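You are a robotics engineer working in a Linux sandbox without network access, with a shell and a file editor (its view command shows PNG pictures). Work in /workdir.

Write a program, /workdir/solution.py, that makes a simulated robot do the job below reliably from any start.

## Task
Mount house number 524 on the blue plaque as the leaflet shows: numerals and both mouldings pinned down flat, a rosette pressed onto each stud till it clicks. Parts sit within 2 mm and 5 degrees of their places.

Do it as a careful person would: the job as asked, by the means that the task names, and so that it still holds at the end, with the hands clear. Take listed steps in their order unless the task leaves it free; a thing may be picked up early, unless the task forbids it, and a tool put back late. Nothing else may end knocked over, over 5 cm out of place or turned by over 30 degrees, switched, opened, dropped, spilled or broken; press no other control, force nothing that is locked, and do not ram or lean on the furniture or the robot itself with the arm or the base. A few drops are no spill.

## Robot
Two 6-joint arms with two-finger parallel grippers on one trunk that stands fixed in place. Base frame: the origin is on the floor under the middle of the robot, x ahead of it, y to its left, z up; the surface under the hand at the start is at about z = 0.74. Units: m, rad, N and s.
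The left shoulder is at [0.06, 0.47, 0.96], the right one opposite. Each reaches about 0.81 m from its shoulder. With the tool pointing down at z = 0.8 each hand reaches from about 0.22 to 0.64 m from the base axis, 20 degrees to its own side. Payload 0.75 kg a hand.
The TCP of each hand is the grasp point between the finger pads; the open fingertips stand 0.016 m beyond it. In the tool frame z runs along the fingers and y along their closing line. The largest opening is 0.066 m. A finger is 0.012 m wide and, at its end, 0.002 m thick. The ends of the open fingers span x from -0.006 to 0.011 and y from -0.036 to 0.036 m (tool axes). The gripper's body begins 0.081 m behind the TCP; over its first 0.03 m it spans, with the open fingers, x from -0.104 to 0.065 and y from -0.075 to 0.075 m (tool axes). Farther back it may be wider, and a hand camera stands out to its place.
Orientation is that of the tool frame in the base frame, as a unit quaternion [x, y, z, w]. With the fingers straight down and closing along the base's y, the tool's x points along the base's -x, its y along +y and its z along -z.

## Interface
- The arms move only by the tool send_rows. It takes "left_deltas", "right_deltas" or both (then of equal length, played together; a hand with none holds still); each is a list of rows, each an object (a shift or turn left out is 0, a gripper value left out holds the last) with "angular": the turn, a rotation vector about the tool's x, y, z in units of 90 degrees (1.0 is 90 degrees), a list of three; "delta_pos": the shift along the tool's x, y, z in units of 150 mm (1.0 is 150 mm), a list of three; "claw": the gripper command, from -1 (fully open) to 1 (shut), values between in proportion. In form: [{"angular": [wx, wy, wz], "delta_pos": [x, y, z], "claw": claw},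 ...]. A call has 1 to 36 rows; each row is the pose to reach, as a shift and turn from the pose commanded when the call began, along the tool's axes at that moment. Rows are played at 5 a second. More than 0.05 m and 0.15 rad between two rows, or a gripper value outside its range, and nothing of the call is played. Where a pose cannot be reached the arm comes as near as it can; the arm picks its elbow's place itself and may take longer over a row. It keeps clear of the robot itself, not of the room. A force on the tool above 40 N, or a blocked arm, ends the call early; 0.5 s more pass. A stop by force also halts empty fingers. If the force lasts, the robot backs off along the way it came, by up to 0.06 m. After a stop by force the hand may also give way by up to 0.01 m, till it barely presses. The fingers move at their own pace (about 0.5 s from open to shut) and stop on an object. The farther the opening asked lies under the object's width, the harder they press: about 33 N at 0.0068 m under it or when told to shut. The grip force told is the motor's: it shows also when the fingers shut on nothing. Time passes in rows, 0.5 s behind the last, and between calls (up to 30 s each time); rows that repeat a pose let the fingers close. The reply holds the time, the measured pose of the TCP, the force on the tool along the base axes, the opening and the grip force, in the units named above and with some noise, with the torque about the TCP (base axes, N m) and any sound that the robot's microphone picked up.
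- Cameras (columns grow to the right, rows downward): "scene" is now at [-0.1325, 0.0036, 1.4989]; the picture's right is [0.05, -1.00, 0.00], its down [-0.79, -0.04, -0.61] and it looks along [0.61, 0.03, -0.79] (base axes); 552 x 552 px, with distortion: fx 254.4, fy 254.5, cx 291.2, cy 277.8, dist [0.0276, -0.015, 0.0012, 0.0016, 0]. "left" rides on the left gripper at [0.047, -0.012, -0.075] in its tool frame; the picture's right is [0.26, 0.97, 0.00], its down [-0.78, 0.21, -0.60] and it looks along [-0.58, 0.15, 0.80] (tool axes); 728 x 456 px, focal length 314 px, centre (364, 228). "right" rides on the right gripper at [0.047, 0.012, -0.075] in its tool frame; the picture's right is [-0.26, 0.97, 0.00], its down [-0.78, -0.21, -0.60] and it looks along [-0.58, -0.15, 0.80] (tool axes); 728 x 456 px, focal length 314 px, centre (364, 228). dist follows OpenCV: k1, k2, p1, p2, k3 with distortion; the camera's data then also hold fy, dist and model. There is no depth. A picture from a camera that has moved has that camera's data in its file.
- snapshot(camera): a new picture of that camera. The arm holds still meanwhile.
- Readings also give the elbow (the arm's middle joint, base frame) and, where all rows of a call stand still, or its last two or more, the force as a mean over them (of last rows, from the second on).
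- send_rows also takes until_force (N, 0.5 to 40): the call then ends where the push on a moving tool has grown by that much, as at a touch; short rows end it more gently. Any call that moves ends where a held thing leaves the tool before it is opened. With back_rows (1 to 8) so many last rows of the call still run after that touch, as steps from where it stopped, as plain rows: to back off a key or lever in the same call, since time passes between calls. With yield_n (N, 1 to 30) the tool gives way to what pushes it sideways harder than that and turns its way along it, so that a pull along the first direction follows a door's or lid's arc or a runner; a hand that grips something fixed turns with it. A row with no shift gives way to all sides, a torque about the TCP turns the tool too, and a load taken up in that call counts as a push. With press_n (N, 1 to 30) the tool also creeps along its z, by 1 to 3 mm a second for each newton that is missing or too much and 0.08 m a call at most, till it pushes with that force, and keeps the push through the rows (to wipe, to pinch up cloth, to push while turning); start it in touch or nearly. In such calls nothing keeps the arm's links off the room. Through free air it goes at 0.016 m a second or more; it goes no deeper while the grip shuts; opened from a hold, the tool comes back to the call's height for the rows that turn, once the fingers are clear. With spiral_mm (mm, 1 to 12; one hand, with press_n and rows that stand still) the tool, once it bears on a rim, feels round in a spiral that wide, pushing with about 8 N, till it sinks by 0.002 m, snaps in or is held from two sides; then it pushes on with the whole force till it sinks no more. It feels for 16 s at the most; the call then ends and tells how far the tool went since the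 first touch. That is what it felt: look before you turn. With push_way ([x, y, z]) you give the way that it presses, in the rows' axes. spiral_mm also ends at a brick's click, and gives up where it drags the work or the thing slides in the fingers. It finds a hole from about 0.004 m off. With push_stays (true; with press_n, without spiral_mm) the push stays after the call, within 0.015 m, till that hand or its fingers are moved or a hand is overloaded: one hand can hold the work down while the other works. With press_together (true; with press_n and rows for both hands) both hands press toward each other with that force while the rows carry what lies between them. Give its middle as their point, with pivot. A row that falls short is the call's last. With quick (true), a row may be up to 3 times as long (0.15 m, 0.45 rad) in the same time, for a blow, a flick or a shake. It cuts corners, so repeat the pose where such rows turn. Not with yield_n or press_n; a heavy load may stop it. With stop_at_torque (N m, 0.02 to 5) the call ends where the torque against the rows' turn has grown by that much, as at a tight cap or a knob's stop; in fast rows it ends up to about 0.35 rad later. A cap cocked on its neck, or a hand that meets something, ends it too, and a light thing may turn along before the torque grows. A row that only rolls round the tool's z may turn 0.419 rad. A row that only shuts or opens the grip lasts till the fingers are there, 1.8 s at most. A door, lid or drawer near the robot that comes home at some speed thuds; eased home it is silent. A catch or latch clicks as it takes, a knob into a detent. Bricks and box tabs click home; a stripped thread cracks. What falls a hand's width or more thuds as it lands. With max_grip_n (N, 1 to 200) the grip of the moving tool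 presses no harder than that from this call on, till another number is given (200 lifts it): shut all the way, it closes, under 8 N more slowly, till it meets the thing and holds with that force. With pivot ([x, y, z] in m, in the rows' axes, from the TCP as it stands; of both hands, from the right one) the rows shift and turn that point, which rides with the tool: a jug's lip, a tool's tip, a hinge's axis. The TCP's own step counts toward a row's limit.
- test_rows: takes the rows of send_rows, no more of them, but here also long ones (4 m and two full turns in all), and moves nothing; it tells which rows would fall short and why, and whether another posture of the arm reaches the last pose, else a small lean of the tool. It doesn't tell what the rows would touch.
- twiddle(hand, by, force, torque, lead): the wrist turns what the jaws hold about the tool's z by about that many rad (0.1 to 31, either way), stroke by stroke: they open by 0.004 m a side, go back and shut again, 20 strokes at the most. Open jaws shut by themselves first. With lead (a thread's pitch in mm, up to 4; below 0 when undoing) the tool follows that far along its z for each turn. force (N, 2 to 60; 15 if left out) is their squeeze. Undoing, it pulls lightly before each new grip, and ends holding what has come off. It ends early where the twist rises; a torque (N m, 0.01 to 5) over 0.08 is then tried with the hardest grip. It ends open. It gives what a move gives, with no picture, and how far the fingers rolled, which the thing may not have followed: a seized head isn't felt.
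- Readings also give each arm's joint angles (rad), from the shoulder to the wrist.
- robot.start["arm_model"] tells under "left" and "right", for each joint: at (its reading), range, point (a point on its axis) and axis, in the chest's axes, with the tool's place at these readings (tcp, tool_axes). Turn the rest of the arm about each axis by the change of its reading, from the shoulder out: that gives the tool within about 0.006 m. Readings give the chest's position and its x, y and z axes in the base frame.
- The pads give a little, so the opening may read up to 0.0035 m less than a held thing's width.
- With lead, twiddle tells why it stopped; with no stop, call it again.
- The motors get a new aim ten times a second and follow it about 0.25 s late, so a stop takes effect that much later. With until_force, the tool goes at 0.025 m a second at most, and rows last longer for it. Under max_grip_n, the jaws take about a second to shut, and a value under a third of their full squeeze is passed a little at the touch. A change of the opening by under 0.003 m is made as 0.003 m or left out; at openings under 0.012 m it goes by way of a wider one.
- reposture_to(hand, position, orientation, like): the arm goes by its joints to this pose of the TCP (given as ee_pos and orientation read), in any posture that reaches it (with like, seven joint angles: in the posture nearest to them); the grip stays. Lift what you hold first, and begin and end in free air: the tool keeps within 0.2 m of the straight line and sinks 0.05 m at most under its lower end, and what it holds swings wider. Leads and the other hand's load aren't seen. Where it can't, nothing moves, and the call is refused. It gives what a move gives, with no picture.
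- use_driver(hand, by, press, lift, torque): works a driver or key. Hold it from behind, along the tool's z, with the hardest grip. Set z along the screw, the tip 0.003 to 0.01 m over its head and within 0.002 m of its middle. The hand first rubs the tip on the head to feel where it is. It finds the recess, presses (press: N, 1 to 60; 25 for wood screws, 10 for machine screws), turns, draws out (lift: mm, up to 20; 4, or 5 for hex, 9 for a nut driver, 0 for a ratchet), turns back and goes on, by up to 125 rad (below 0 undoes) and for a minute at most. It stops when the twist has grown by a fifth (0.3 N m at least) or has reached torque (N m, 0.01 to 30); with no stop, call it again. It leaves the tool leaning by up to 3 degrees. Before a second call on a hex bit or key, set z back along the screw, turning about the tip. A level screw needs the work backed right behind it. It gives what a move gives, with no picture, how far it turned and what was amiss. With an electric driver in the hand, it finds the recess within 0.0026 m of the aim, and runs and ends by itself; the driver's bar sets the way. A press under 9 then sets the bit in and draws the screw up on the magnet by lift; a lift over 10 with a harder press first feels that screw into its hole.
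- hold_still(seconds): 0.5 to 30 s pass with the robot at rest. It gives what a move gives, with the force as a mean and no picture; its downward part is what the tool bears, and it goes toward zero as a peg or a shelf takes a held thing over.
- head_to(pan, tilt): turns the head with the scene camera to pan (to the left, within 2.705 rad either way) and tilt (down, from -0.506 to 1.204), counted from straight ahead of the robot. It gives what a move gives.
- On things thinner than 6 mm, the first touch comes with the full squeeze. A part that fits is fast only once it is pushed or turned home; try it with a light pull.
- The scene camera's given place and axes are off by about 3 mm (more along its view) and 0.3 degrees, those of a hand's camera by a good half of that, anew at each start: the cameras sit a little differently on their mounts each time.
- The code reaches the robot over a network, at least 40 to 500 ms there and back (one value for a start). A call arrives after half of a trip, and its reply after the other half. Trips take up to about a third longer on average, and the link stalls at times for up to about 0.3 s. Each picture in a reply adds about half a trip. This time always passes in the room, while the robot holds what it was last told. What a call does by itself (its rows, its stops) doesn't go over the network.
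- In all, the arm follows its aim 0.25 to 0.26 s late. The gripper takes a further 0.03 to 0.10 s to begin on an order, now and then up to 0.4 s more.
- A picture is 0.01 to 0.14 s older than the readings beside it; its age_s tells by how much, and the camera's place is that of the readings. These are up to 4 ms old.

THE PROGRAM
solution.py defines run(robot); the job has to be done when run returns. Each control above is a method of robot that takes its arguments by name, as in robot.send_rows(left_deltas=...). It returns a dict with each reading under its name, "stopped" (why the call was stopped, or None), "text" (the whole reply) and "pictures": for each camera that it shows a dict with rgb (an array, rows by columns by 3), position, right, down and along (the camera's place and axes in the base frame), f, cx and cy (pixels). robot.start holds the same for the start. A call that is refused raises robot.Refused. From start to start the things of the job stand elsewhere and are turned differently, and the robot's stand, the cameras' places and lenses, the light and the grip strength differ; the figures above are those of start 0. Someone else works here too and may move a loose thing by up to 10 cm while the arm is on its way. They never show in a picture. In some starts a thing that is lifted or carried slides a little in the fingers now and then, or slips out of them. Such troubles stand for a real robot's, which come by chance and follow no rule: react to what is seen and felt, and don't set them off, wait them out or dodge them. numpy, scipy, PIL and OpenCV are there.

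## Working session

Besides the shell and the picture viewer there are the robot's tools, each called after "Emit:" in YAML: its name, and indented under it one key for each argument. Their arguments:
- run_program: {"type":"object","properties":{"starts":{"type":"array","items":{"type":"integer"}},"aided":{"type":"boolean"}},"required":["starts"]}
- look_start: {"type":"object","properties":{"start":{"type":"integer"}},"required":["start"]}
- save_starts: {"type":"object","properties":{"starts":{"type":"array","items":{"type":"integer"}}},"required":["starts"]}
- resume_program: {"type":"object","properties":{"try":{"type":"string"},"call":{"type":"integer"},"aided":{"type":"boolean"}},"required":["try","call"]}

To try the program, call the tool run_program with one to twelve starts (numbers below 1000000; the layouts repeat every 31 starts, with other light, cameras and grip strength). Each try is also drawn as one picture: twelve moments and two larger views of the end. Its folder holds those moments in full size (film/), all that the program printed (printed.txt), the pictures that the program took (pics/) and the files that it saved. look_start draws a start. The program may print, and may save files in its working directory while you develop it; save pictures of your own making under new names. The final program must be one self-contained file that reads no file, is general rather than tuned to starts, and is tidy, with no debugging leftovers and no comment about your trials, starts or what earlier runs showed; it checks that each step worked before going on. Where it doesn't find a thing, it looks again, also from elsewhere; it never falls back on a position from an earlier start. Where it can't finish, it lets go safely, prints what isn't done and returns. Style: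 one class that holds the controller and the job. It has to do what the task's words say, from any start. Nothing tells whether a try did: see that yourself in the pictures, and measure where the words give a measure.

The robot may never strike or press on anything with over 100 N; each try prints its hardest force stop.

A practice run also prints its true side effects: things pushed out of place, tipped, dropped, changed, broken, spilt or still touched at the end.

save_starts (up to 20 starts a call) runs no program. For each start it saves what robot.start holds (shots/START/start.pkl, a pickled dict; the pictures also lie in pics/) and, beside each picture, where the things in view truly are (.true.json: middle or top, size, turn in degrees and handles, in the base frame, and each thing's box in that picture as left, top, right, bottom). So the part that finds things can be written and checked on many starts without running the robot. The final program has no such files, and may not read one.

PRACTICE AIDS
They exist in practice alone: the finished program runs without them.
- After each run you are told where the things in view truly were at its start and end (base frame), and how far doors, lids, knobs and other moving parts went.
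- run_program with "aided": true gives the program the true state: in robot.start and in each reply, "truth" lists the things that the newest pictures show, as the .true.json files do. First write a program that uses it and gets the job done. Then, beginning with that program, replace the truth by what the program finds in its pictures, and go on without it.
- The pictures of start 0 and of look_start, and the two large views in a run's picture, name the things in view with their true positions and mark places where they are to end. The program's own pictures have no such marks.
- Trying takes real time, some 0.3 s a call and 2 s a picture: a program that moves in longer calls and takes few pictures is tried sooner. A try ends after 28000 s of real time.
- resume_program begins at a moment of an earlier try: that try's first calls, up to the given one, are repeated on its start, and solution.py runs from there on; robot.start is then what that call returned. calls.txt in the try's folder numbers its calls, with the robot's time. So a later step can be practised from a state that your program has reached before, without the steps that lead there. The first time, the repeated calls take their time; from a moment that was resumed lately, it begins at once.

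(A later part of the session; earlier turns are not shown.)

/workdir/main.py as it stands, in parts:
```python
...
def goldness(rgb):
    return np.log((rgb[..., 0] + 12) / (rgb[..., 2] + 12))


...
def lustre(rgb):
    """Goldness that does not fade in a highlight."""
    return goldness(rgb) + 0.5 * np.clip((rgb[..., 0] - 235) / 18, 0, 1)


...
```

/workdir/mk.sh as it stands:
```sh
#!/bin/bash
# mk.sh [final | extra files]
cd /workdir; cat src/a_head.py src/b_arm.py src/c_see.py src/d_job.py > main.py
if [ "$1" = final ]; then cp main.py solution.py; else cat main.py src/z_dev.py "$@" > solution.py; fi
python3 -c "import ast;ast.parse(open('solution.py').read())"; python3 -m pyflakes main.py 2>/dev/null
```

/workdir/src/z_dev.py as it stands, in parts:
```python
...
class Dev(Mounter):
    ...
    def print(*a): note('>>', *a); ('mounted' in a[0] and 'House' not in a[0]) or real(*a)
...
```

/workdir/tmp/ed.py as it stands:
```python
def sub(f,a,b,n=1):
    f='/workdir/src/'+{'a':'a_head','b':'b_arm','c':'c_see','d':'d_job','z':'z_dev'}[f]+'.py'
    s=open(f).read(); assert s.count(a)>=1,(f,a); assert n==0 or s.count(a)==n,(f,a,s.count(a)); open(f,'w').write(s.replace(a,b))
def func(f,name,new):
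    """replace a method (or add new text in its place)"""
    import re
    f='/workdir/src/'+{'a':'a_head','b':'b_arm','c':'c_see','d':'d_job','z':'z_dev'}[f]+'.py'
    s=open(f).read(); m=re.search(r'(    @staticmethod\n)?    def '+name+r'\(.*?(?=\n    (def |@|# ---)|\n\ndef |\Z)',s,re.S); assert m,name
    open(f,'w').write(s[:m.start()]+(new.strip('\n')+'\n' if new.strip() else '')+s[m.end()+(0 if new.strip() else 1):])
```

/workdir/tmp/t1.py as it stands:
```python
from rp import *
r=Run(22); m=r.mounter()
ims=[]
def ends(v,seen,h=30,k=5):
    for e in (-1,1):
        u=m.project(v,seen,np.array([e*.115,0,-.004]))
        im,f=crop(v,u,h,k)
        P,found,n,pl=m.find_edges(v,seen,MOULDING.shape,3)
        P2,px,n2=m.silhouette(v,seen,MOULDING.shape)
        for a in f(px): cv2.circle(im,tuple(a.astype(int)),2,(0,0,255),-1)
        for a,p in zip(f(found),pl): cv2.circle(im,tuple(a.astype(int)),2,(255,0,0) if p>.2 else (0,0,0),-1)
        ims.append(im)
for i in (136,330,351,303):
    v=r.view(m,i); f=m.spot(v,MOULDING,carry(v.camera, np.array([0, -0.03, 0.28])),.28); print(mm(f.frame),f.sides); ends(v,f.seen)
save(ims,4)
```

View /workdir/tmp/m.png

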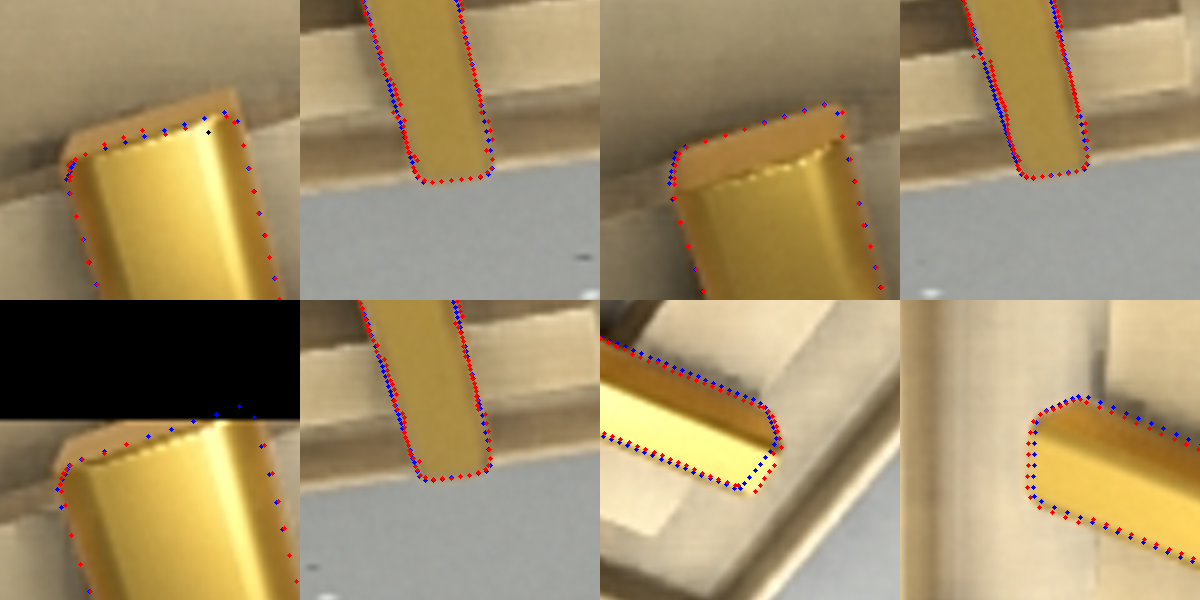

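```bash
cd /workdir/tmp; cat > t2.py <<'EOF'
from rp import *
for cam in ('left','right','scene'):
    out=[]
    for s in range(40):
        im=cv2.imread(f'/workdir/shots/{s}/pics/000_{cam}.png')[:,:,::-1].astype(float); g=goldness(im); k=(im.min(2)>90)&(np.abs(g)<.25)
        h,e=np.histogram(g[k],np.arange(-.25,.26,.01)); out.append((e[h.argmax()]+.005,np.median(im[k][:,0]),(im[...,0]>245).mean()))
    out=np.array(out); print(cam,np.percentile(out,[0,10,50,90,100],axis=0).T.round(2))
EOF
python3 t2.py; cat > e1.py <<'EOF'
from ed import *
sub('a','''    """Goldness that does not fade in a highlight."""
    return goldness(rgb) + 0.5 * np.clip((rgb[..., 0] - 235) / 18, 0, 1)''','''    """Goldness that is the same for all shades of the metal and does not fade in a highlight."""
    return np.minimum(goldness(rgb) + 0.6 * np.clip((rgb[..., 0] - 238) / 15, 0, 1), 0.95)''')
EOF
python3 e1.py; ../mk.sh; python3 t1.py
```

```text
left [[ -0.09  -0.03   0.05   0.11   0.17]
 [133.   140.8  159.5  181.   191.  ]
 [  0.     0.     0.     0.07   0.08]]
right [[-0.24 -0.07  0.04  0.1   0.2 ]
 [  nan   nan   nan   nan   nan]
 [ 0.    0.    0.    0.05  0.16]]
scene [[ -0.11  -0.08  -0.03   0.04   0.25]
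 [134.   146.6  157.   176.5  191.  ]
 [  0.     0.     0.     0.02   0.09]]
[ 553.22 -284.86  764.6    -0.      0.11    5.09] [  8  14 158 156]
[ 549.54 -229.62  764.39   -0.04    0.03    5.02] [  8   8 145 154]
[ 550.47 -229.53  763.52   -0.03    0.11    5.01] [  8   9 136 159]
[ 550.17 -229.41  762.45    0.08    0.04    5.29] [  9   7 128 165]
numpy/_core/fromnumeric.py:3860: RuntimeWarning: Mean of empty slice.
  return _methods._mean(a, axis=axis, dtype=dtype,
numpy/_core/_methods.py:144: RuntimeWarning: invalid value encountered in scalar divide
  ret = ret.dtype.type(ret / rcount)
```

Emit:
run_program:
  starts: [10,0,1]

```text
start 10: the program ran to its end; ended at 668 s after 391 calls; force stops 9, the hardest at 48 N; side effects: none; picture: runs/023_start10/film.png
truly, at the start (base frame, m): blue house plaque middle [0.458, 0.094, 0.752], turned 143.0 degrees; numeral five middle [0.602, 0.338, 0.755], turned -90.0 degrees; numeral two middle [0.492, 0.374, 0.755], turned -90.0 degrees; numeral four middle [0.602, 0.494, 0.755], turned -90.0 degrees; gold moulding middle [0.55, -0.232, 0.755], turned 5.0 degrees; gold moulding middle [0.555, -0.287, 0.755], turned 5.0 degrees; gold rosette middle [0.475, -0.369, 0.75], turned 95.0 degrees; gold rosette middle [0.532, -0.364, 0.75], turned 95.0 degrees; gold rosette middle [0.59, -0.359, 0.75], turned 95.0 degrees; gold rosette middle [0.648, -0.354, 0.75], turned 95.0 degrees; trim tray middle [0.556, -0.302, 0.747], turned -85.0 degrees; orange t-shirt middle [0.497, -0.54, 0.775], its own corners (two of the hem, then the upper outer ends) [[0.417, -0.535, 0.742], [0.492, -0.517, 0.741], [0.514, -0.638, 0.741], [0.436, -0.467, 0.743]], the middle of its top edge [0.589, -0.592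, 0.742], 17% lying open; numeral three middle [0.492, 0.458, 0.755], turned -90.0 degrees; numeral tray middle [0.547, 0.416, 0.747], turned -90.0 degrees
truly, at the end (base frame, m): blue house plaque middle [0.414, -0.082, 0.752], turned 178.0 degrees; numeral five middle [0.484, -0.074, 0.76], turned 178.0 degrees; numeral two middle [0.414, -0.071, 0.76], turned 178.0 degrees; numeral four middle [0.344, -0.068, 0.76], turned 178.0 degrees; gold moulding middle [0.416, -0.02, 0.76], turned -2.0 degrees; gold moulding middle [0.412, -0.122, 0.76], turned -2.0 degrees; gold rosette middle [0.553, -0.122, 0.765], turned -172.0 degrees; gold rosette middle [0.53, -0.364, 0.75], turned 94.0 degrees; gold rosette middle [0.273, -0.111, 0.765], turned 154.0 degrees; gold rosette middle [0.647, -0.355, 0.75], turned 95.0 degrees; orange t-shirt middle [0.497, -0.54, 0.775], its own corners (two of the hem, then the upper outer ends) [[0.417, -0.535, 0.742], [0.492, -0.517, 0.741], [0.514, -0.638, 0.741], [0.436, -0.467, 0.743]], the middle of its top edge [0.589, -0.592, 0.742], 17% lying open; numeral three middle [0.491, 0.458, 0.755], turned -90.0 degrees; numeral tray middle [0.546, 0.416, 0.747], turned -90.0 degrees; numeral seven middle [0.601, 0.417, 0.755], turned -90.0 degrees; trim tray middle [0.555, -0.303, 0.747], turned -85.0 degrees
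lower left rosette: stopped in row 3 (right hand): the force on the tool passed its limit at 45 N (the readings are from after the stop); the commanded pose is now the measured one; trying again
lower left rosette: stopped in row 3 (right hand): the force on the tool passed its limit at 46 N (the readings are from after the stop); the commanded pose is now the measured one; trying again
lower left rosette: stopped in row 3 (right hand): the force on the tool passed its limit at 41 N (the readings are from after the stop); the commanded pose is now the measured one; trying again
lower left rosette: stopped in row 3 (right hand): the force on the tool passed its limit at 42 N (the readings are from after the stop); the commanded pose is now the measured one; trying again
lower left rosette: stopped in row 3 (right hand): the force on the tool passed its limit at 47 N (the readings are from after the stop); the commanded pose is now the measured one; trying again
lower left rosette: stopped in row 1 (right hand): the force on the tool passed its limit at 40 N (the readings are from after the stop); the commanded pose is now the measured one; trying again
lower left rosette: stopped in row 3 (right hand): the force on the tool passed its limit at 48 N (the readings are from after the stop); the commanded pose is now the measured one; trying again
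lower left rosette: stopped in row 3 (right hand): the force on the tool passed its limit at 48 N (the readings are from after the stop); the commanded pose is now the measured one; trying again
lower left rosette: stopped in row 3 (right hand): the force on the tool passed its limit at 47 N (the readings are from after the stop); the commanded pose is now the measured one; trying again
Not done: lower left rosette, lower right rosette

start 0: the program ran to its end; ended at 555 s after 324 calls; force stops 0; side effects: none; picture: runs/023_start0/film.png
truly, at the start (base frame, m): blue house plaque middle [0.549, 0.036, 0.752], turned 90.0 degrees; numeral five middle [0.551, 0.316, 0.755], turned -99.0 degrees; numeral two middle [0.448, 0.369, 0.755], turned -99.0 degrees; numeral four middle [0.575, 0.47, 0.755], turned -99.0 degrees; gold moulding middle [0.567, -0.276, 0.755], turned 9.0 degrees; gold moulding middle [0.575, -0.331, 0.755], turned 9.0 degrees; gold rosette middle [0.5, -0.418, 0.75], turned 99.0 degrees; gold rosette middle [0.558, -0.409, 0.75], turned 99.0 degrees; gold rosette middle [0.615, -0.4, 0.75], turned 99.0 degrees; gold rosette middle [0.673, -0.392, 0.75], turned 99.0 degrees; trim tray middle [0.578, -0.345, 0.747], turned -81.0 degrees; orange t-shirt middle [0.497, -0.59, 0.775], its own corners (two of the hem, then the upper outer ends) [[0.416, -0.585, 0.742], [0.492, -0.567, 0.741], [0.513, -0.688, 0.741], [0.436, -0.517, 0.743]], the middle of its top edge [0.589, -0.643, 0.742], 17% lying open; numeral tray middle [0.509, 0.402, 0.747], turned -99.0 degrees
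truly, at the end (base frame, m): blue house plaque middle [0.337, -0.111, 0.752], turned 86.0 degrees; numeral five middle [0.344, -0.181, 0.76], turned 86.0 degrees; numeral two middle [0.349, -0.112, 0.76], turned 86.0 degrees; numeral four middle [0.354, -0.042, 0.76], turned 86.0 degrees; gold moulding middle [0.399, -0.115, 0.76], turned 86.0 degrees; gold moulding middle [0.298, -0.108, 0.76], turned 86.0 degrees; gold rosette middle [0.292, -0.248, 0.765], turned 162.0 degrees; gold rosette middle [0.384, -0.255, 0.765], turned 103.0 degrees; gold rosette middle [0.313, 0.031, 0.765], turned 179.0 degrees; gold rosette middle [0.405, 0.024, 0.765], turned 157.0 degrees; orange t-shirt middle [0.497, -0.59, 0.775], its own corners (two of the hem, then the upper outer ends) [[0.416, -0.585, 0.742], [0.492, -0.567, 0.741], [0.513, -0.688, 0.741], [0.436, -0.517, 0.743]], the middle of its top edge [0.589, -0.643, 0.742], 17% lying open; numeral three middle [0.461, 0.452, 0.755], turned -99.0 degrees; numeral tray middle [0.508, 0.402, 0.747], turned -99.0 degrees; numeral seven middle [0.563, 0.393, 0.755], turned -99.0 degrees; trim tray middle [0.577, -0.345, 0.747], turned -81.0 degrees
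House number 524 is mounted.

start 1: the program ran to its end; ended at 911 s after 508 calls; force stops 0; side effects: none; picture: runs/023_start1/film.png
truly, at the start (base frame, m): blue house plaque middle [0.485, -0.022, 0.752], turned 167.0 degrees; numeral five middle [0.608, 0.274, 0.755], turned -94.0 degrees; numeral two middle [0.501, 0.318, 0.755], turned -94.0 degrees; numeral four middle [0.62, 0.43, 0.755], turned -94.0 degrees; gold moulding middle [0.55, -0.302, 0.755], turned 2.0 degrees; gold moulding middle [0.552, -0.357, 0.755], turned 2.0 degrees; gold rosette middle [0.468, -0.435, 0.75], turned 92.0 degrees; gold rosette middle [0.526, -0.433, 0.75], turned 92.0 degrees; gold rosette middle [0.584, -0.431, 0.75], turned 92.0 degrees; gold rosette middle [0.642, -0.428, 0.75], turned 92.0 degrees; trim tray middle [0.553, -0.372, 0.747], turned -88.0 degrees; orange t-shirt middle [0.497, -0.64, 0.775], its own corners (two of the hem, then the upper outer ends) [[0.416, -0.635, 0.742], [0.492, -0.617, 0.741], [0.513, -0.738, 0.741], [0.436, -0.567, 0.743]], the middle of its top edge [0.589, -0.693, 0.742], 17% lying open
truly, at the end (base frame, m): blue house plaque middle [0.426, -0.142, 0.752], turned -163.0 degrees; numeral five middle [0.49, -0.11, 0.76], turned -163.0 degrees; numeral two middle [0.423, -0.131, 0.76], turned -163.0 degrees; numeral four middle [0.356, -0.152, 0.76], turned -163.0 degrees; gold moulding middle [0.407, -0.079, 0.765], turned 15.0 degrees; gold moulding middle [0.438, -0.18, 0.76], turned 17.0 degrees; gold rosette middle [0.303, -0.217, 0.765], turned 177.0 degrees; gold rosette middle [0.57, -0.134, 0.765], turned 148.0 degrees; gold rosette middle [0.543, -0.046, 0.765], turned 141.0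 degrees; gold rosette middle [0.283, -0.115, 0.765], turned 22.0 degrees; orange t-shirt middle [0.497, -0.64, 0.775], its own corners (two of the hem, then the upper outer ends) [[0.416, -0.635, 0.742], [0.492, -0.617, 0.741], [0.513, -0.738, 0.741], [0.436, -0.567, 0.743]], the middle of its top edge [0.589, -0.693, 0.742], 17% lying open; numeral three middle [0.507, 0.402, 0.755], turned -94.0 degrees; trim tray middle [0.55, -0.373, 0.747], turned -88.0 degrees; numeral tray middle [0.558, 0.356, 0.747], turned -94.0 degrees; numeral seven middle [0.613, 0.352, 0.755], turned -94.0 degrees
numeral 5: stopped in row 10 (left hand): the held thing left the tool; the commanded pose is now the measured one; trying again
lower left rosette: the part did not find its place; trying again
lower right rosette: not seated; trying again
lower right rosette: the grip missed the part; trying again
lower right rosette: the grip missed the part; trying again
lower right rosette: the grip missed the part; trying again
lower right rosette: the grip missed the part; trying again
lower right rosette: the grip missed the part; trying again
lower right rosette: the grip missed the part; trying again
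lower right rosette: the grip missed the part; trying again
lower right rosette: not seated; trying again
Not done: lower right rosette
```

```bash
cd /workdir/runs; awk '/===== upper left rosette/,0' 023_start10/notes.txt | cut -c1-170 | head -120
```

```text
 194 ===== upper left rosette t 370.0
 196   spot sup 1.00 n 90 sides [33 33 24 24] [ 471.9 -369.   755.    -0.    -0.    21.9]
 196 grip lean 8 strain 0.27 0.46
 199   refine pick sup 1.00 n 90 sides [33 33 24 24] [ 471.9 -368.7  756.2   -0.    -0.1   21.8] d [ 0.1  0.3  1.2 -0.  -0.  -0. ]
 202   refine pick sup 0.99 n 89 sides [33 32 24 24] [ 471.8 -368.6  756.1   -0.    -0.    21.8] d [-0.1  0.1 -0.2  0.   0.  -0.1]
 206   load sup 0.90 [ 8 11 24 23] [ 0.1  0.2 -1.5 -0.  -0.   0. ] gap 0.0187
 208   load sup 0.96 [10 12 24 22] [ 0.   0.1 -1.  -0.  -0.8  0. ] gap 0.0187
 208   plaque r rings 0 sup 0.80 n 70 d [ 0.2 -0.3  0.6 -0.  -0.  -0.3] at [407.4 -71.9 177.5]
 210     creep aim [ 0.   0.  10.5] at [-0.4 -0.2 10.5 -0.1  0.1 -0.3] F 3.3
 211   load sup 1.00 [12 12 24 28] [ 0.4  0.3 -1.9 -0.  -0.2  0. ] gap 0.0187
 211   plaque r rings 0 sup 0.87 n 54 d [0.1 0.1 0.1 0.  0.  0.1] at [407.2 -72.3 177.7]
 212     creep aim [-0.  -0.   4.5] at [-0.2 -1.   6.7  0.   0.1 -0. ] F 3.0
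 213     creep aim [-0. -0.  1.] at [-0.3 -2.2  4.9 -0.5  0.1  0. ] F 6.3
 214 !! ['heard: snap']
 214     bear 12 F [1.9, 1.1, 16.0] at [-0.6 -0.3 -0.2]
 219   plaque r rings 0 sup 0.77 n 227 d [-0.9 -0.1 -0.2  0.   0.   0.2] at [408.1 -72.1 177.9]
 219   refine inspect sup 1.00 n 91 sides [24 25 33 35] [ 546.1 -123.7  771.    -0.     0.   177.8] d [ 0.   0.4  0.1  0.   0.  -0. ]
 219 >> upper left rosette: mounted
 219 ===== upper right rosette t 411.7
 221   spot sup 1.00 n 93 sides [24 33 33 34] [ 587.3 -358.   755.4   -0.    -0.    -0. ]
 221 grip lean 0 strain 0.0 0.06
 224   refine pick sup 0.99 n 89 sides [24 23 33 32] [ 586.5 -358.5  755.8   -0.     0.     0.1] d [-0.8 -0.5  0.5  0.   0.   0.1]
 227   refine pick sup 0.93 n 84 sides [24 22 29 31] [ 586.6 -358.6  756.8    0.     0.     0.1] d [ 0.  -0.1  1.   0.  -0.   0. ]
 231   load sup 0.92 [22 22 12 10] [ 0.5  0.1  0.4 -0.   0.2 -0. ] gap 0.0189
 233   load sup 0.98 [22 24 11 12] [ 0.8  0.1 -0.5 -0.   0.2  0. ] gap 0.0189
 233   plaque r rings 0 sup 0.62 n 97 d [-0.1 -0.8  0.5 -0.1  0.  -0.1] at [408.1 -71.3 177.8]
 235     creep aim [-0.   0.  10.5] at [ 0.5 -0.3 11.2  0.1  0.1 -0.1] F 3.2
 236   load sup 0.98 [23 23 12 12] [ 0.9  0.1 -0.6 -0.  -0.1 -0. ] gap 0.0189
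 236   plaque r rings 0 sup 0.69 n 86 d [ 0.1  0.4  0.3 -0.   0.  -0.1] at [407.7 -72.2 177.7]
 237     creep aim [-0.   0.   4.5] at [ 0.9 -0.3  5.3  0.1 -0.3  0. ] F 4.0
 238     creep aim [-0.  0.  1.] at [ 0.8  0.7  2.5 -0.1 -0.3  0.1] F 6.0
 239 !! ['heard: snap']
 239     bear 12 F [0.6, -1.6, 14.5] at [ 0.4 -0.5  0.4]
 244   plaque r rings 0 sup 0.81 n 401 d [-0.3 -0.3 -0.3  0.   0.   0. ] at [408.1 -71.7 177.7]
 244   refine inspect sup 0.82 n 61 sides [15 24 30 10] [ 266.4 -111.9  771.     0.    -0.   177.7] d [-0.1 -0.1  0.1  0.  -0.   0. ]
 244 >> upper right rosette: mounted
 244 ===== lower left rosette t 451.0
 246   spot sup 1.00 n 47 sides [23 12 24  0] [ 529.1 -363.7  755.2   -0.    -0.    21.8]
 246 grip lean 24 strain 1.48 1.92
 249   refine pick sup 0.98 n 91 sides [34 33 24 26] [ 528.9 -362.8  757.1   -0.    -0.    21.8] d [ 0.1  1.   1.9 -0.  -0.  -0. ]
 252   refine pick sup 0.98 n 89 sides [34 31 24 20] [ 528.7 -363.   756.7   -0.1   -0.    21.7] d [-0.2 -0.1 -0.4 -0.   0.  -0.1]
 256   load sup 0.98 [13 14 19 14] [-0.   0.   0.  -0.   1.3  0. ] gap 0.0189
 258   load sup 0.98 [13 15 19 14] [ 0.   0.   0.1 -0.   0.9  0. ] gap 0.0189
 258   plaque r rings 0 sup 0.98 n 94 d [-0.5  0.  -0.1 -0.  -0.  -0.1] at [408.6 -71.7 177.6]
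 260     creep aim [ 0.   0.  10.5] at [ 0.5  1.1  9.2  0.2 -0.1  0.3] F 2.2
 261   load sup 0.96 [12 12 19 13] [ 0.2  0.1 -0.4  0.  -0.3 -0. ] gap 0.0189
 261   plaque r None
 262     creep aim [-0.  -0.   4.5] at [-0.9 -0.3  5.3 -0.2 -0.   0. ] F 1.8
 263     creep aim [-0. -0.  1.] at [ 0.1  0.8  3.3 -0.1 -0.1 -0.2] F 3.0
 264     bear 12 F [6.6, 7.2, 16.0] at [ 1.1  0.3 -1.3]
 265     bear 18 F [2.0, 1.3, 28.6] at [ 1.1  0.3 -1.5]
 266 !! ['stopped in row 3 (right hand): the force on the tool passed its limit at 45 N (the readings are from after the stop); the commanded pose is now the measured one
 266 >> lower left rosette: stopped in row 3 (right hand): the force on the tool passed its limit at 45 N (the readings are from after the stop); the commanded pose is no
 266 recover
 271   load sup 0.98 [12 13 17 14] [-1.3  0.1 -1.  -0.   1.   0. ] gap 0.0189
 271   plaque r rings 0 sup 0.99 n 99 d [-0.1 -0.6 -0.2 -0.  -0.   0. ] at [408.6 -71.  177.6]
 273     creep aim [-0.   0.  10.5] at [-0.3  0.   8.2  0.2  0.2  0. ] F 2.0
 274   load sup 0.93 [12 14 17 12] [-1.   0.1 -1.8  0.  -0.8 -0. ] gap 0.0189
 274   plaque r None
 275     creep aim [-0.  -0.   4.5] at [-0.2 -0.6  7.1 -0.1 -0.2 -0. ] F 1.5
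 276     creep aim [-0. -0.  1.] at [ 2.9 -1.4  6.1 -0.5 -0.5 -0.1] F 3.5
 278   load sup 0.80 [11 14 15  9] [-1.1  0.1 -1.7  0.  -0.3 -0. ] gap 0.0189
 278   plaque r rings 0 sup 0.93 n 51 d [-0.1  0.  -0.1 -0.  -0.  -0. ] at [408.8 -71.  177.6]
 279     creep aim [-0.   0.  10.5] at [-0.3  0.1 11.7  0.  -0.2  0. ] F 3.4
 280   load sup 0.87 [10 14 17 10] [-1.1  0.1 -1.7  0.  -0.2 -0. ] gap 0.0189
 280   plaque r None
 281     creep aim [-0.  -0.   4.5] at [ 1.7 -1.9  6.7 -0.5 -0.4 -0.2] F 2.3
 282     creep aim [-0. -0.  1.] at [-0.1  0.2  1.8  0.   0.1  0.1] F 4.9
 283     bear 12 F [-6.9, -6.8, 17.9] at [0.2 0.1 0.7]
 284     bear 18 F [8.0, 8.7, 29.9] at [-0.1  0.1  0.4]
 285 !! ['stopped in row 3 (right hand): the force on the tool passed its limit at 46 N (the readings are from after the stop); the commanded pose is now the measured one
 285 >> lower left rosette: stopped in row 3 (right hand): the force on the tool passed its limit at 46 N (the readings are from after the stop); the commanded pose is no
 285 recover
 290   load sup 0.87 [ 8 12 18 13] [-1.3  0.  -0.5 -0.   1.2  0. ] gap 0.0189
 290   plaque r rings 0 sup 0.99 n 96 d [-0.3 -0.5  0.   0.  -0.   0. ] at [409.2 -70.5 177.6]
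 292     creep aim [-0.  -0.  10.5] at [ 0.5 -0.4 11.8 -0.2 -0.2 -0.1] F 3.3
 293   load sup 0.80 [ 8 14 18  7] [-1.   0.1 -1.5 -0.  -0.2 -0. ] gap 0.0189
 293   plaque r None
 294     creep aim [ 0.  -0.   4.5] at [-1.2 -0.   4.4 -0.   0.1  0.1] F 2.6
 295     creep aim [ 0. -0.  1.] at [ 0.9 -1.4  4.4  0.   0.1 -0.1] F 6.1
 296     bear 12 F [-7.4, -7.1, 17.6] at [-0.4 -0.6  0.3]
 297     bear 18 F [-5.0, -5.3, 28.9] at [-0.4 -0.6  0.1]
 298 !! ['stopped in row 3 (right hand): the force on the tool passed its limit at 41 N (the readings are from after the stop); the commanded pose is now the measured one
 298 >> lower left rosette: stopped in row 3 (right hand): the force on the tool passed its limit at 41 N (the readings are from after the stop); the commanded pose is no
 298 recover
 303   load sup 0.89 [ 8 12 18 13] [-1.4 -0.1 -0.8  0.   1.8  0. ] gap 0.0191
 303   plaque r rings 0 sup 0.97 n 93 d [-0.9 -0.5  0.   0.  -0.   0.1] at [410.1 -70.  177.7]
 305     creep aim [ 0.  -0.  10.5] at [ 2.2 -2.1 15.2 -0.5 -0.4  0. ] F 3.5
 306   load sup 0.84 [ 7 11 17 13] [-1.5 -0.1 -0.8  0.   1.7 -0. ] gap 0.0191
 306   plaque r rings 0 sup 0.89 n 54 d [-0.2 -0.1  0.1 -0.   0.   0. ] at [410.3 -69.8 177.7]
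 307     creep aim [ 0.  -0.   4.5] at [-1.  -0.5  4.  -0.1 -0.2 -0.2] F 2.3
 308     creep aim [ 0. -0.  1.] at [-0.8 -0.1  3.2 -0.  -0.  -0.1] F 3.6
 309     bear 12 F [-1.1, -1.1, 14.5] at [0.8 1.  0.2]
 310     bear 18 F [1.6, 1.6, 28.9] at [ 0.4  0.8 -0.2]
 311     bear 23 F [5.9, 6.1, 37.2] at [ 0.5  0.6 -0.3]
 312 !! ['stopped in row 3 (right hand): the force on the tool passed its limit at 42 N (the readings are from after the stop); the commanded pose is now the measured one
 312 >> lower left rosette: stopped in row 3 (right hand): the force on the tool passed its limit at 42 N (the readings are from after the stop); the commanded pose is no
 312 recover
 317   load sup 0.96 [12 12 17 13] [-1.5  0.1 -1.8 -0.   0.1  0. ] gap 0.0191
 317   plaque r rings 0 sup 0.99 n 97 d [ 0.6  0.2  0.1  0.  -0.  -0.1] at [409.6 -70.  177.6]
 319     creep aim [-0.   0.  10.5] at [ 0.3  1.1 10.7  0.   0.2 -0.1] F 3.4
 320   load sup 0.84 [10 13 17  8] [-1.4  0.1 -1.9 -0.   0.1  0. ] gap 0.0191
 320   plaque r None
 321     creep aim [-0.  -0.   4.5] at [ 0.8 -0.5  6.4 -0.3 -0.2 -0.1] F 3.6
 322     creep aim [-0. -0.  1.] at [-0.   0.3  1.7  0.   0.1 -0.1] F 3.1
 323     bear 12 F [8.8, 8.7, 19.7] at [ 0.  -0.   0.8]
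 324     bear 18 F [4.7, 5.2, 31.1] at [-0.1 -0.   0.6]
 325 !! ['stopped in row 3 (right hand): the force on the tool passed its limit at 47 N (the readings are from after the stop); the commanded pose is now the measured one
 325 >> lower left rosette: stopped in row 3 (right hand): the force on the tool passed its limit at 47 N (the readings are from after the stop); the commanded pose is no
 325 recover
 330   load sup 0.93 [12 11 17 12] [-1.5  0.1 -1.7 -0.   0.1  0. ] gap 0.0191
 330   plaque r rings 0 sup 0.98 n 95 d [-0.4 -0.5 -0.1  0.  -0.   0.2] at [410.1 -69.5 177.8]
 332     creep aim [ 0.  -0.  10.5] at [ 0.5 -0.5 11.7 -0.  -0.   0.1] F 3.0
 333   load sup 0.98 [12 13 17 14] [-1.5  0.  -1.5 -0.   0.6  0. ] gap 0.0191
 333   plaque r None
 334     creep aim [ 0.  -0.   4.5] at [ 1.  -1.3  4.7 -0.2 -0.2  0.2] F 2.6
 335     creep aim [ 0. -0.  1.] at [ 1.  -1.8  4.  -0.5 -0.2  0.2] F 5.5
 336     bear 12 F [8.1, 9.2, 18.2] at [-0.8 -0.5  0.9]
 337     bear 18 F [-3.3, -3.3, 30.0] at [-1.  -0.6  0.6]
 338     bear 23 F [-1.7, -1.1, 39.4] at [-1.  -0.6  0.4]
```

```bash
cd /workdir/runs; sed -n '/===== numeral 5/,/===== numeral 2/p' 023_start1/notes.txt | cut -c1-150 | head -24;  sed -n '/===== lower moulding/,/===== upper left/p' 023_start1/notes.txt | cut -c1-150; 
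```

```text
  13 ===== numeral 5 t 28.1
  15   spot sup 0.99 n 181 sides [24 55 61 53] [605.4 272.3 764.6  -0.    0.3 -94.3]
  15 drag left [ 0.14  -0.046] [-0.06   0.104] expect [412.   75.6 158.7]
  18   plaque l rings 9 sup 0.86 n 171 d [-0.1 -0.   0.1 -0.  -0.  -0.1] at [484.2 -11.4 166.6]
  20     creep err [-0.4  0.7  1.9] F 9.3
  27   plaque l rings 9 sup 0.72 n 135 d [-3.4 -8.4 -0.2 -0.1  0.   3.1] at [420.6  78.2 162.1]
  27 grip lean 8 strain 0.16 0.87
  30   refine pick sup 1.00 n 218 sides [53 55 64 66] [604.  266.4 765.2  -0.1   0.1 -94.9] d [ 6.  -0.9  0.6  0.1 -0.2 -0.6]
  33   refine pick sup 1.00 n 218 sides [53 55 64 66] [603.8 266.4 765.1  -0.1   0.1 -94.9] d [-0.  -0.2 -0.1  0.  -0.  -0. ]
  36 !! ['stopped in row 10 (left hand): the held thing left the tool; the commanded pose is now the measured one']
  36 >> numeral 5: stopped in row 10 (left hand): the held thing left the tool; the commanded pose is now the measured one; trying again
  36 recover
  41   spot sup 0.98 n 214 sides [52 54 63 64] [600.3 272.8 770.9 -16.3 -14.2 -96.4]
  41 grip lean 8 strain 1.06 0.87
  44   refine pick sup 0.98 n 213 sides [49 55 64 65] [599.6 272.1 772.5 -16.5 -14.1 -96.2] d [ 1.2 -0.6  1.2 -0.2 -0.1  0.2]
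  47   refine pick sup 0.99 n 215 sides [50 55 64 66] [599.8 272.1 772.  -16.5 -14.1 -96.2] d [-0.2  0.1 -0.4  0.   0.1  0.1]
  51   load sup 0.76 [21 42 58 37] [ 1.9 -0.1  0.9 -0.6 -0.  -0.7] gap 0.0454
  53   load sup 0.70 [27 33 50 37] [ 1.8 -0.1  0.9 -0.6  0.1 -0.7] gap 0.0454
  53   plaque l rings 4 sup 0.77 n 61 d [-0.3  1.7 -0.  -0.  -0.1 -0.1] at [417.   73.2 161.6]
  55     creep aim [-0. -0. 15.] at [ 0.9 -0.7 13.9  0.  -0.4 -0.2] F 3.4
  56   load sup 0.90 [28 46 60 54] [ 1.9 -0.1  0.8 -0.6  0.2 -0.7] gap 0.0454
  56   plaque l rings 2 sup 0.65 n 51 d [-0.3  0.2  0.  -0.   0.   0.1] at [417.9  73.2 161.5]
  57     creep aim [-0.   0.   8.5] at [ 0.6  0.1  6.  -0.2  0.   0.2] F 1.7
  58     creep aim [-0.  0.  4.] at [ 0.6  0.1  5.9 -0.2  0.1  0.2] F 1.4
 170 ===== lower moulding t 321.4
 172   spot sup 0.80 n 251 sides [  8   0 143 100] [ 545.  -303.6  764.1   -0.     0.1    2. ]
 172 drag right [0.14  0.046] [-0.116  0.031] expect [400.4 -78.5 176.2]
 175   plaque r rings 1 sup 0.94 n 806 d [ 0.5  0.5 -0.4  0.   0.  -0. ] at [ 506.2  -83.3 -172.7]
 177     creep err [0.9 0.8 1.6] F 7.9
 184   plaque r rings 0 sup 0.89 n 721 d [ 0.3 -6.3 -0.5  0.1  0.3  1.8] at [411.  -72.2 178.8]
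 184 grip lean 8 strain 0.16 0.21
 186   refine pick sup 0.93 n 311 sides [  8   8 151 146] [ 544.4 -303.5  764.6   -0.1    0.1    2.1] d [-0.6  0.1  0.4 -0.  -0.   0.1]
 189   refine pick sup 0.84 n 189 sides [  8   0  78 104] [ 543.7 -303.9  766.1    0.     0.5    2. ] d [-0.8 -0.3  1.5  0.1  0.4 -0.1]
 193   load sup 0.90 [ 4  0 17 93] [-0.2  0.4 -0.4 -0.   0.4 -0. ] gap 0.0112
 195   load sup 0.97 [ 4  0 25 93] [-0.2  0.5 -0.8 -0.   0.6 -0. ] gap 0.0112
 195   plaque r rings 0 sup 0.92 n 223 d [ 0.4 -0.1 -1.  -0.  -0.1  0.3] at [410.1 -72.3 179.1]
 197     creep aim [ 0.  0. 15.] at [-1.4  1.1 15.6  0.3  0.2  0.1] F 2.5
 198   load sup 1.00 [ 4  0 24 97] [-0.2  0.4 -0.9 -0.   0.7  0. ] gap 0.0112
 198   plaque r rings 0 sup 0.93 n 227 d [-0.2 -0.3 -0.3 -0.1 -0.   0. ] at [410.7 -71.9 179.1]
 199     creep aim [0.  0.  8.5] at [-0.7  0.6  9.1  0.2  0.2 -0. ] F 2.7
 200     creep aim [0. 0. 4.] at [-1.2  0.2  3.4 -0.   0.3 -0.2] F 3.2
 201     creep aim [ 0.  0. -2.] at [-0.8  0.2  1.7 -0.   0.2 -0.2] F 6.6
 202   load sup 0.98 [ 4  0 23 98] [-0.1  0.4 -0.7 -0.   1.3  0.1] gap 0.0112
 202   plaque r rings 0 sup 0.86 n 202 d [-0.3  0.2 -0.3 -0.  -0.  -0.1] at [411.  -72.2 179. ]
 207   plaque r rings 0 sup 0.94 n 697 d [ 0.2 -1.1 -0.1 -0.3  0.2  0.1] at [410.8 -71.2 179.1]
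 207   refine inspect sup 1.00 n 337 sides [ 15   8 155 160] [411.4 -21.  769.2   0.2  -0.6 178.8] d [-0.2  0.  -0.6 -0.4 -0.1 -0.2]
 207 >> lower moulding: mounted
 207 ===== upper left rosette t 392.4
```

```bash
cd /workdir/runs; sed -n '/===== lower left/,$p' 023_start1/notes.txt | cut -c1-130 | awk 'NR<34 || (/===== lower right/ && (f=1)) || (f && f++<62)'
```

```text
 266 ===== lower left rosette t 490.2
 268   spot sup 1.00 n 95 sides [29 33 33 35] [ 576.6 -433.7  754.8   -0.    -0.    -0. ]
 268 drag right [ 0.14  -0.046] [-0.   -0.12] expect [ 419.1 -144.1 -162.4]
 271   plaque r rings 0 sup 0.92 n 311 d [-0.6 -0.2 -0.3  0.  -0.1 -0.1] at [411.2 -71.6 178.6]
 273     creep err [-0.3  1.   2.1] F 6.6
 280   plaque r rings 0 sup 0.85 n 607 d [-1.3 -3.9  0.1  0.1  0.2  1.6] at [ 418.7 -136.  -161.9]
 280 grip lean 16 strain 0.64 1.33
 283   refine pick sup 0.99 n 89 sides [24 24 33 32] [ 576.1 -433.3  756.9    0.    -0.    -0.1] d [-0.4  0.4  2.1  0.  -0.  -0.1]
 286   refine pick sup 1.00 n 93 sides [27 24 33 33] [ 575.9 -433.6  756.9   -0.    -0.    -0.2] d [-0.3 -0.2  0.  -0.   0.  -0.1]
 290   load sup 0.90 [16 24  7 14] [-0.6  0.2  0.4 -0.   0.2 -0. ] gap 0.0191
 292   load sup 0.88 [15 24 12 13] [-0.8  0.1  0.8 -0.   0.3  0. ] gap 0.0191
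 292   plaque r rings 0 sup 0.99 n 96 d [-0.4 -0.2 -0.4 -0.  -0.  -0.1] at [ 418.5 -136.  -162. ]
 294     creep aim [ 0.  -0.  10.5] at [ 0.9  0.9 13.3  0.2 -0.3 -0. ] F 2.8
 295   load sup 1.00 [21 24 12 14] [-0.6  0.1  0.4  0.   0.2 -0. ] gap 0.0191
 295   plaque r rings 0 sup 0.98 n 51 d [-0.3 -0.3 -0.2 -0.  -0.   0. ] at [ 418.8 -135.6 -161.9]
 296     creep aim [ 0.  -0.   4.5] at [ 2.8 -0.2  7.9 -0.1 -0.8 -0.1] F 3.3
 298   load sup 0.98 [21 23 12 14] [-0.6  0.2  0.3 -0.   0.2 -0. ] gap 0.0191
 298   plaque r rings 0 sup 1.00 n 53 d [ 0.1  0.1 -0.1 -0.  -0.  -0.1] at [ 418.8 -135.8 -162. ]
 299     creep aim [-0.   0.  10.5] at [-0.5  0.6  8.8  0.1  0.3  0. ] F 3.2
 300   load sup 1.00 [21 24 12 14] [-0.5  0.3  0.  -0.  -0.2 -0. ] gap 0.0191
 300   plaque r rings 0 sup 1.00 n 55 d [-0.2 -0.2  0.1  0.   0.  -0. ] at [ 419.  -135.5 -162. ]
 301     creep aim [ 0.  -0.   4.5] at [ 1.5 -1.8  7.  -0.4 -0.1  0.1] F 2.5
 302     creep aim [ 0. -0.  1.] at [ 3.9 -1.6  5.8 -0.2 -1.  -0.1] F 6.0
 304   load sup 0.93 [16 22 12 11] [-0.3  0.2  0.3 -0.  13.5 -0. ] gap 0.0191
 304   plaque r rings 0 sup 1.00 n 57 d [ 0.2  0.3 -0.4 -0.  -0.   0. ] at [ 418.8 -135.9 -162. ]
 305     creep aim [ 1.5 -0.  10.5] at [-0.9  0.5  2.9  0.2  0.7  0.3] F -6.0
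 306   load sup 0.98 [16 24 13 13] [-0.1  0.3 -0.1 -0.  12.7 -0. ] gap 0.0191
 306   plaque r None
 307     creep aim [ 1.5 -0.   4.5] at [ 2.1 -0.3  7.1 -0.1  0.   0.3] F 3.1
 308     creep aim [ 1.5 -0.   1. ] at [ 3.6 -0.5  6.  -0.  -0.8 -0.1] F 6.5
 310   load sup 0.72 [ 9 18 11 10] [ 0.5  0.4 -0.6 -0.  22.6  0. ] gap 0.0191
 310   plaque r None
 310 >> lower left rosette: the part did not find its place; trying again
 325 ===== lower right rosette t 598.6
 327   spot sup 1.00 n 91 sides [22 24 33 34] [ 634.8 -431.2  755.2   -0.    -0.     0. ]
 327 grip lean 8 strain 0.16 0.44
 330   refine pick sup 0.97 n 87 sides [23 24 31 33] [ 635.  -431.5  756.5    0.    -0.    -0. ] d [ 0.1 -0.2  1.3  0.1 -0.  -0. ]
 333   refine pick sup 0.92 n 83 sides [23 24 33 26] [ 634.8 -431.4  756.7    0.1   -0.1    0.1] d [-0.2  0.1  0.2  0.1 -0.   0.1]
 337   load sup 1.00 [27 24 12 12] [ 0.4  0.2 -1.2  0.   0.3  0. ] gap 0.0191
 339   load sup 0.98 [26 24 12 11] [ 0.9  0.3 -2.2 -0.   0.2  0. ] gap 0.0191
 339   plaque r rings 0 sup 0.89 n 262 d [-0.3 -0.1 -0.1 -0.1  0.1 -0.4] at [ 418.9 -135.5 -162.1]
 341     creep aim [-0.  -0.  10.5] at [-0.3 -0.6 10.6 -0.3 -0.  -0.2] F 3.8
 342   load sup 1.00 [28 24 12 12] [ 0.8  0.3 -2.1  0.  -0.2  0. ] gap 0.0191
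 342   plaque r rings 0 sup 0.79 n 60 d [-0.1 -0.1  0.3 -0.   0.   0.1] at [ 418.8 -135.5 -161.9]
 343     creep aim [-0.   0.   4.5] at [-0.7 -0.3  4.  -0.2  0.2 -0.3] F 3.5
 344     creep aim [-0.  0.  1.] at [-1.   0.2  2.5  0.   0.3 -0.3] F 10.1
 345     bear 12 F [-0.9, -1.5, 14.9] at [ 0.7 -0.4 -0.9]
 346     bear 18 F [1.7, 0.8, 30.0] at [ 0.6 -0.4 -1.2]
 347     bear 23 F [1.7, 3.4, 39.8] at [ 0.6 -0.4 -1.2]
 348     bear 28 F [0.7, 0.2, 7.8] at [ 0.4 -0.5 -0.8]
 353   plaque r rings 0 sup 0.92 n 298 d [-0.2  0.1 -0.6  0.1 -0.1 -0.2] at [ 419.  -135.6 -162.2]
 355     creep err [10.9 15.4 26.3] F 3.7
 356     bear 12 F [0.4, 0.8, -5.7] at [-14.9 -11.3  30.5]
 357     bear 18 F [0.6, 1.2, -2.9] at [-14.  -10.5  30.5]
 358     bear 23 F [1.8, 2.6, 1.8] at [-12.1  -9.3  29.8]
 359     bear 28 F [1.2, 0.6, 2.8] at [-8.  -6.1 25.1]
 360 press 46.5
 362   plaque r rings 0 sup 0.97 n 425 d [ 0.2 -0.1 -0.5  0.1 -0.1  0. ] at [ 419.1 -135.1 -162.2]
 362   refine inspect sup 0.00 n 0 sides [0 0 0 0] [ 272.  -133.8  770.9    0.     0.  -162.2] d [-0.  0.  0.  0.  0. -0.]
 364   plaque r rings 0 sup 0.92 n 649 d [ 0.4  0.1 -0.1 -0.   0.   0.1] at [ 419.  -135.  -162.1]
 364   refine inspect sup 0.00 n 0 sides [0 0 0 0] [ 271.7 -134.1  770.9    0.     0.  -162.1] d [-0. -0.  0. -0.  0.  0.]
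 366   plaque r rings 0 sup 0.98 n 459 d [ 0.   0.1 -0.2  0.  -0.1 -0.1] at [ 419.1 -135.1 -162.2]
 366   refine inspect sup 0.03 n 1 sides [0 1 0 0] [ 271.9 -134.   770.9    0.     0.  -162.2] d [-0.  0.  0.  0.  0. -0.]
 366 >> lower right rosette: not seated; trying again
 368   spot sup 0.89 n 80 sides [24 18 31 29] [ 281.9 -119.3  759.8    0.     0.    21.8]
 368 grip lean 0 strain 0.04 0.25
 371   refine pick sup 0.94 n 85 sides [24 19 33 31] [ 279.7 -121.1  771.6    0.1    0.1   21.7] d [-2.7 -0.9 11.9  0.1  0.  -0.1]
 374   refine pick sup 0.93 n 84 sides [24 18 33 29] [ 279.4 -121.2  772.2    0.3    0.1   21.6] d [-0.3 -0.   0.6  0.2  0.  -0.2]
 376     creep err [ 5.6  9.8 22.4] F 2.5
 377 >> lower right rosette: the grip missed the part; trying again
 377 recover
 381   spot sup 0.91 n 82 sides [23 22 29 29] [ 281.8 -119.2  760.2    0.     0.    21.8]
 381 grip lean 0 strain 0.04 0.25
 384   refine pick sup 0.92 n 83 sides [24 17 33 29] [ 279.6 -121.   771.7    0.1    0.    21.9] d [-2.8 -0.9 11.5  0.1  0.   0. ]
 387   refine pick sup 0.96 n 86 sides [24 20 31 31] [ 279.6 -121.2  771.7    0.2    0.1   21.8] d [-0.1 -0.1  0.   0.   0.  -0. ]
 389     creep err [ 3.9  6.3 18.2] F 1.2
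 390 >> lower right rosette: the grip missed the part; trying again
 390 recover
 394   spot sup 0.88 n 79 sides [22 20 29 27] [ 281.3 -119.1  761.9    0.     0.    21.9]
 394 grip lean 0 strain 0.05 0.25
 397   refine pick sup 0.91 n 82 sides [24 16 33 29] [ 279.7 -120.9  771.    -0.     0.    21.9] d [-2.2 -1.1  9.1 -0.1  0.  -0. ]
 400   refine pick sup 0.88 n 79 sides [24 15 32 28] [ 279.6 -121.2  771.6   -0.     0.1   21.8] d [-0.3 -0.2  0.6 -0.   0.  -0. ]
 402     creep err [ 9.8 13.3 20. ] F 3.2
 403 >> lower right rosette: the grip missed the part; trying again
 403 recover
 407   spot sup 0.92 n 83 sides [24 18 32 28] [ 280.8 -119.9  764.     0.     0.    21.8]
 407 grip lean 0 strain 0.05 0.25
 410   refine pick sup 0.84 n 76 sides [24 12 28 29] [ 280.1 -120.7  770.4   -0.1   -0.    21.8] d [-1.  -0.5  6.4 -0.1 -0.  -0. ]
 413   refine pick sup 0.86 n 77 sides [24 11 29 29] [ 279.9 -121.1  771.3   -0.2   -0.1   21.8] d [-0.3 -0.3  0.9 -0.1 -0.   0. ]
 415     creep err [ 8.6 13.8 17.5] F 2.9
 416 >> lower right rosette: the grip missed the part; trying again
 416 recover
 420   spot sup 0.92 n 83 sides [24 19 29 30] [ 281.  -120.4  764.     0.     0.    21.8]
 420 grip lean 0 strain 0.06 0.25
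 423   refine pick sup 0.86 n 77 sides [24 11 29 30] [ 279.9 -121.1  770.7   -0.     0.    21.8] d [-1.2 -0.2  6.7 -0.  -0.   0. ]
```

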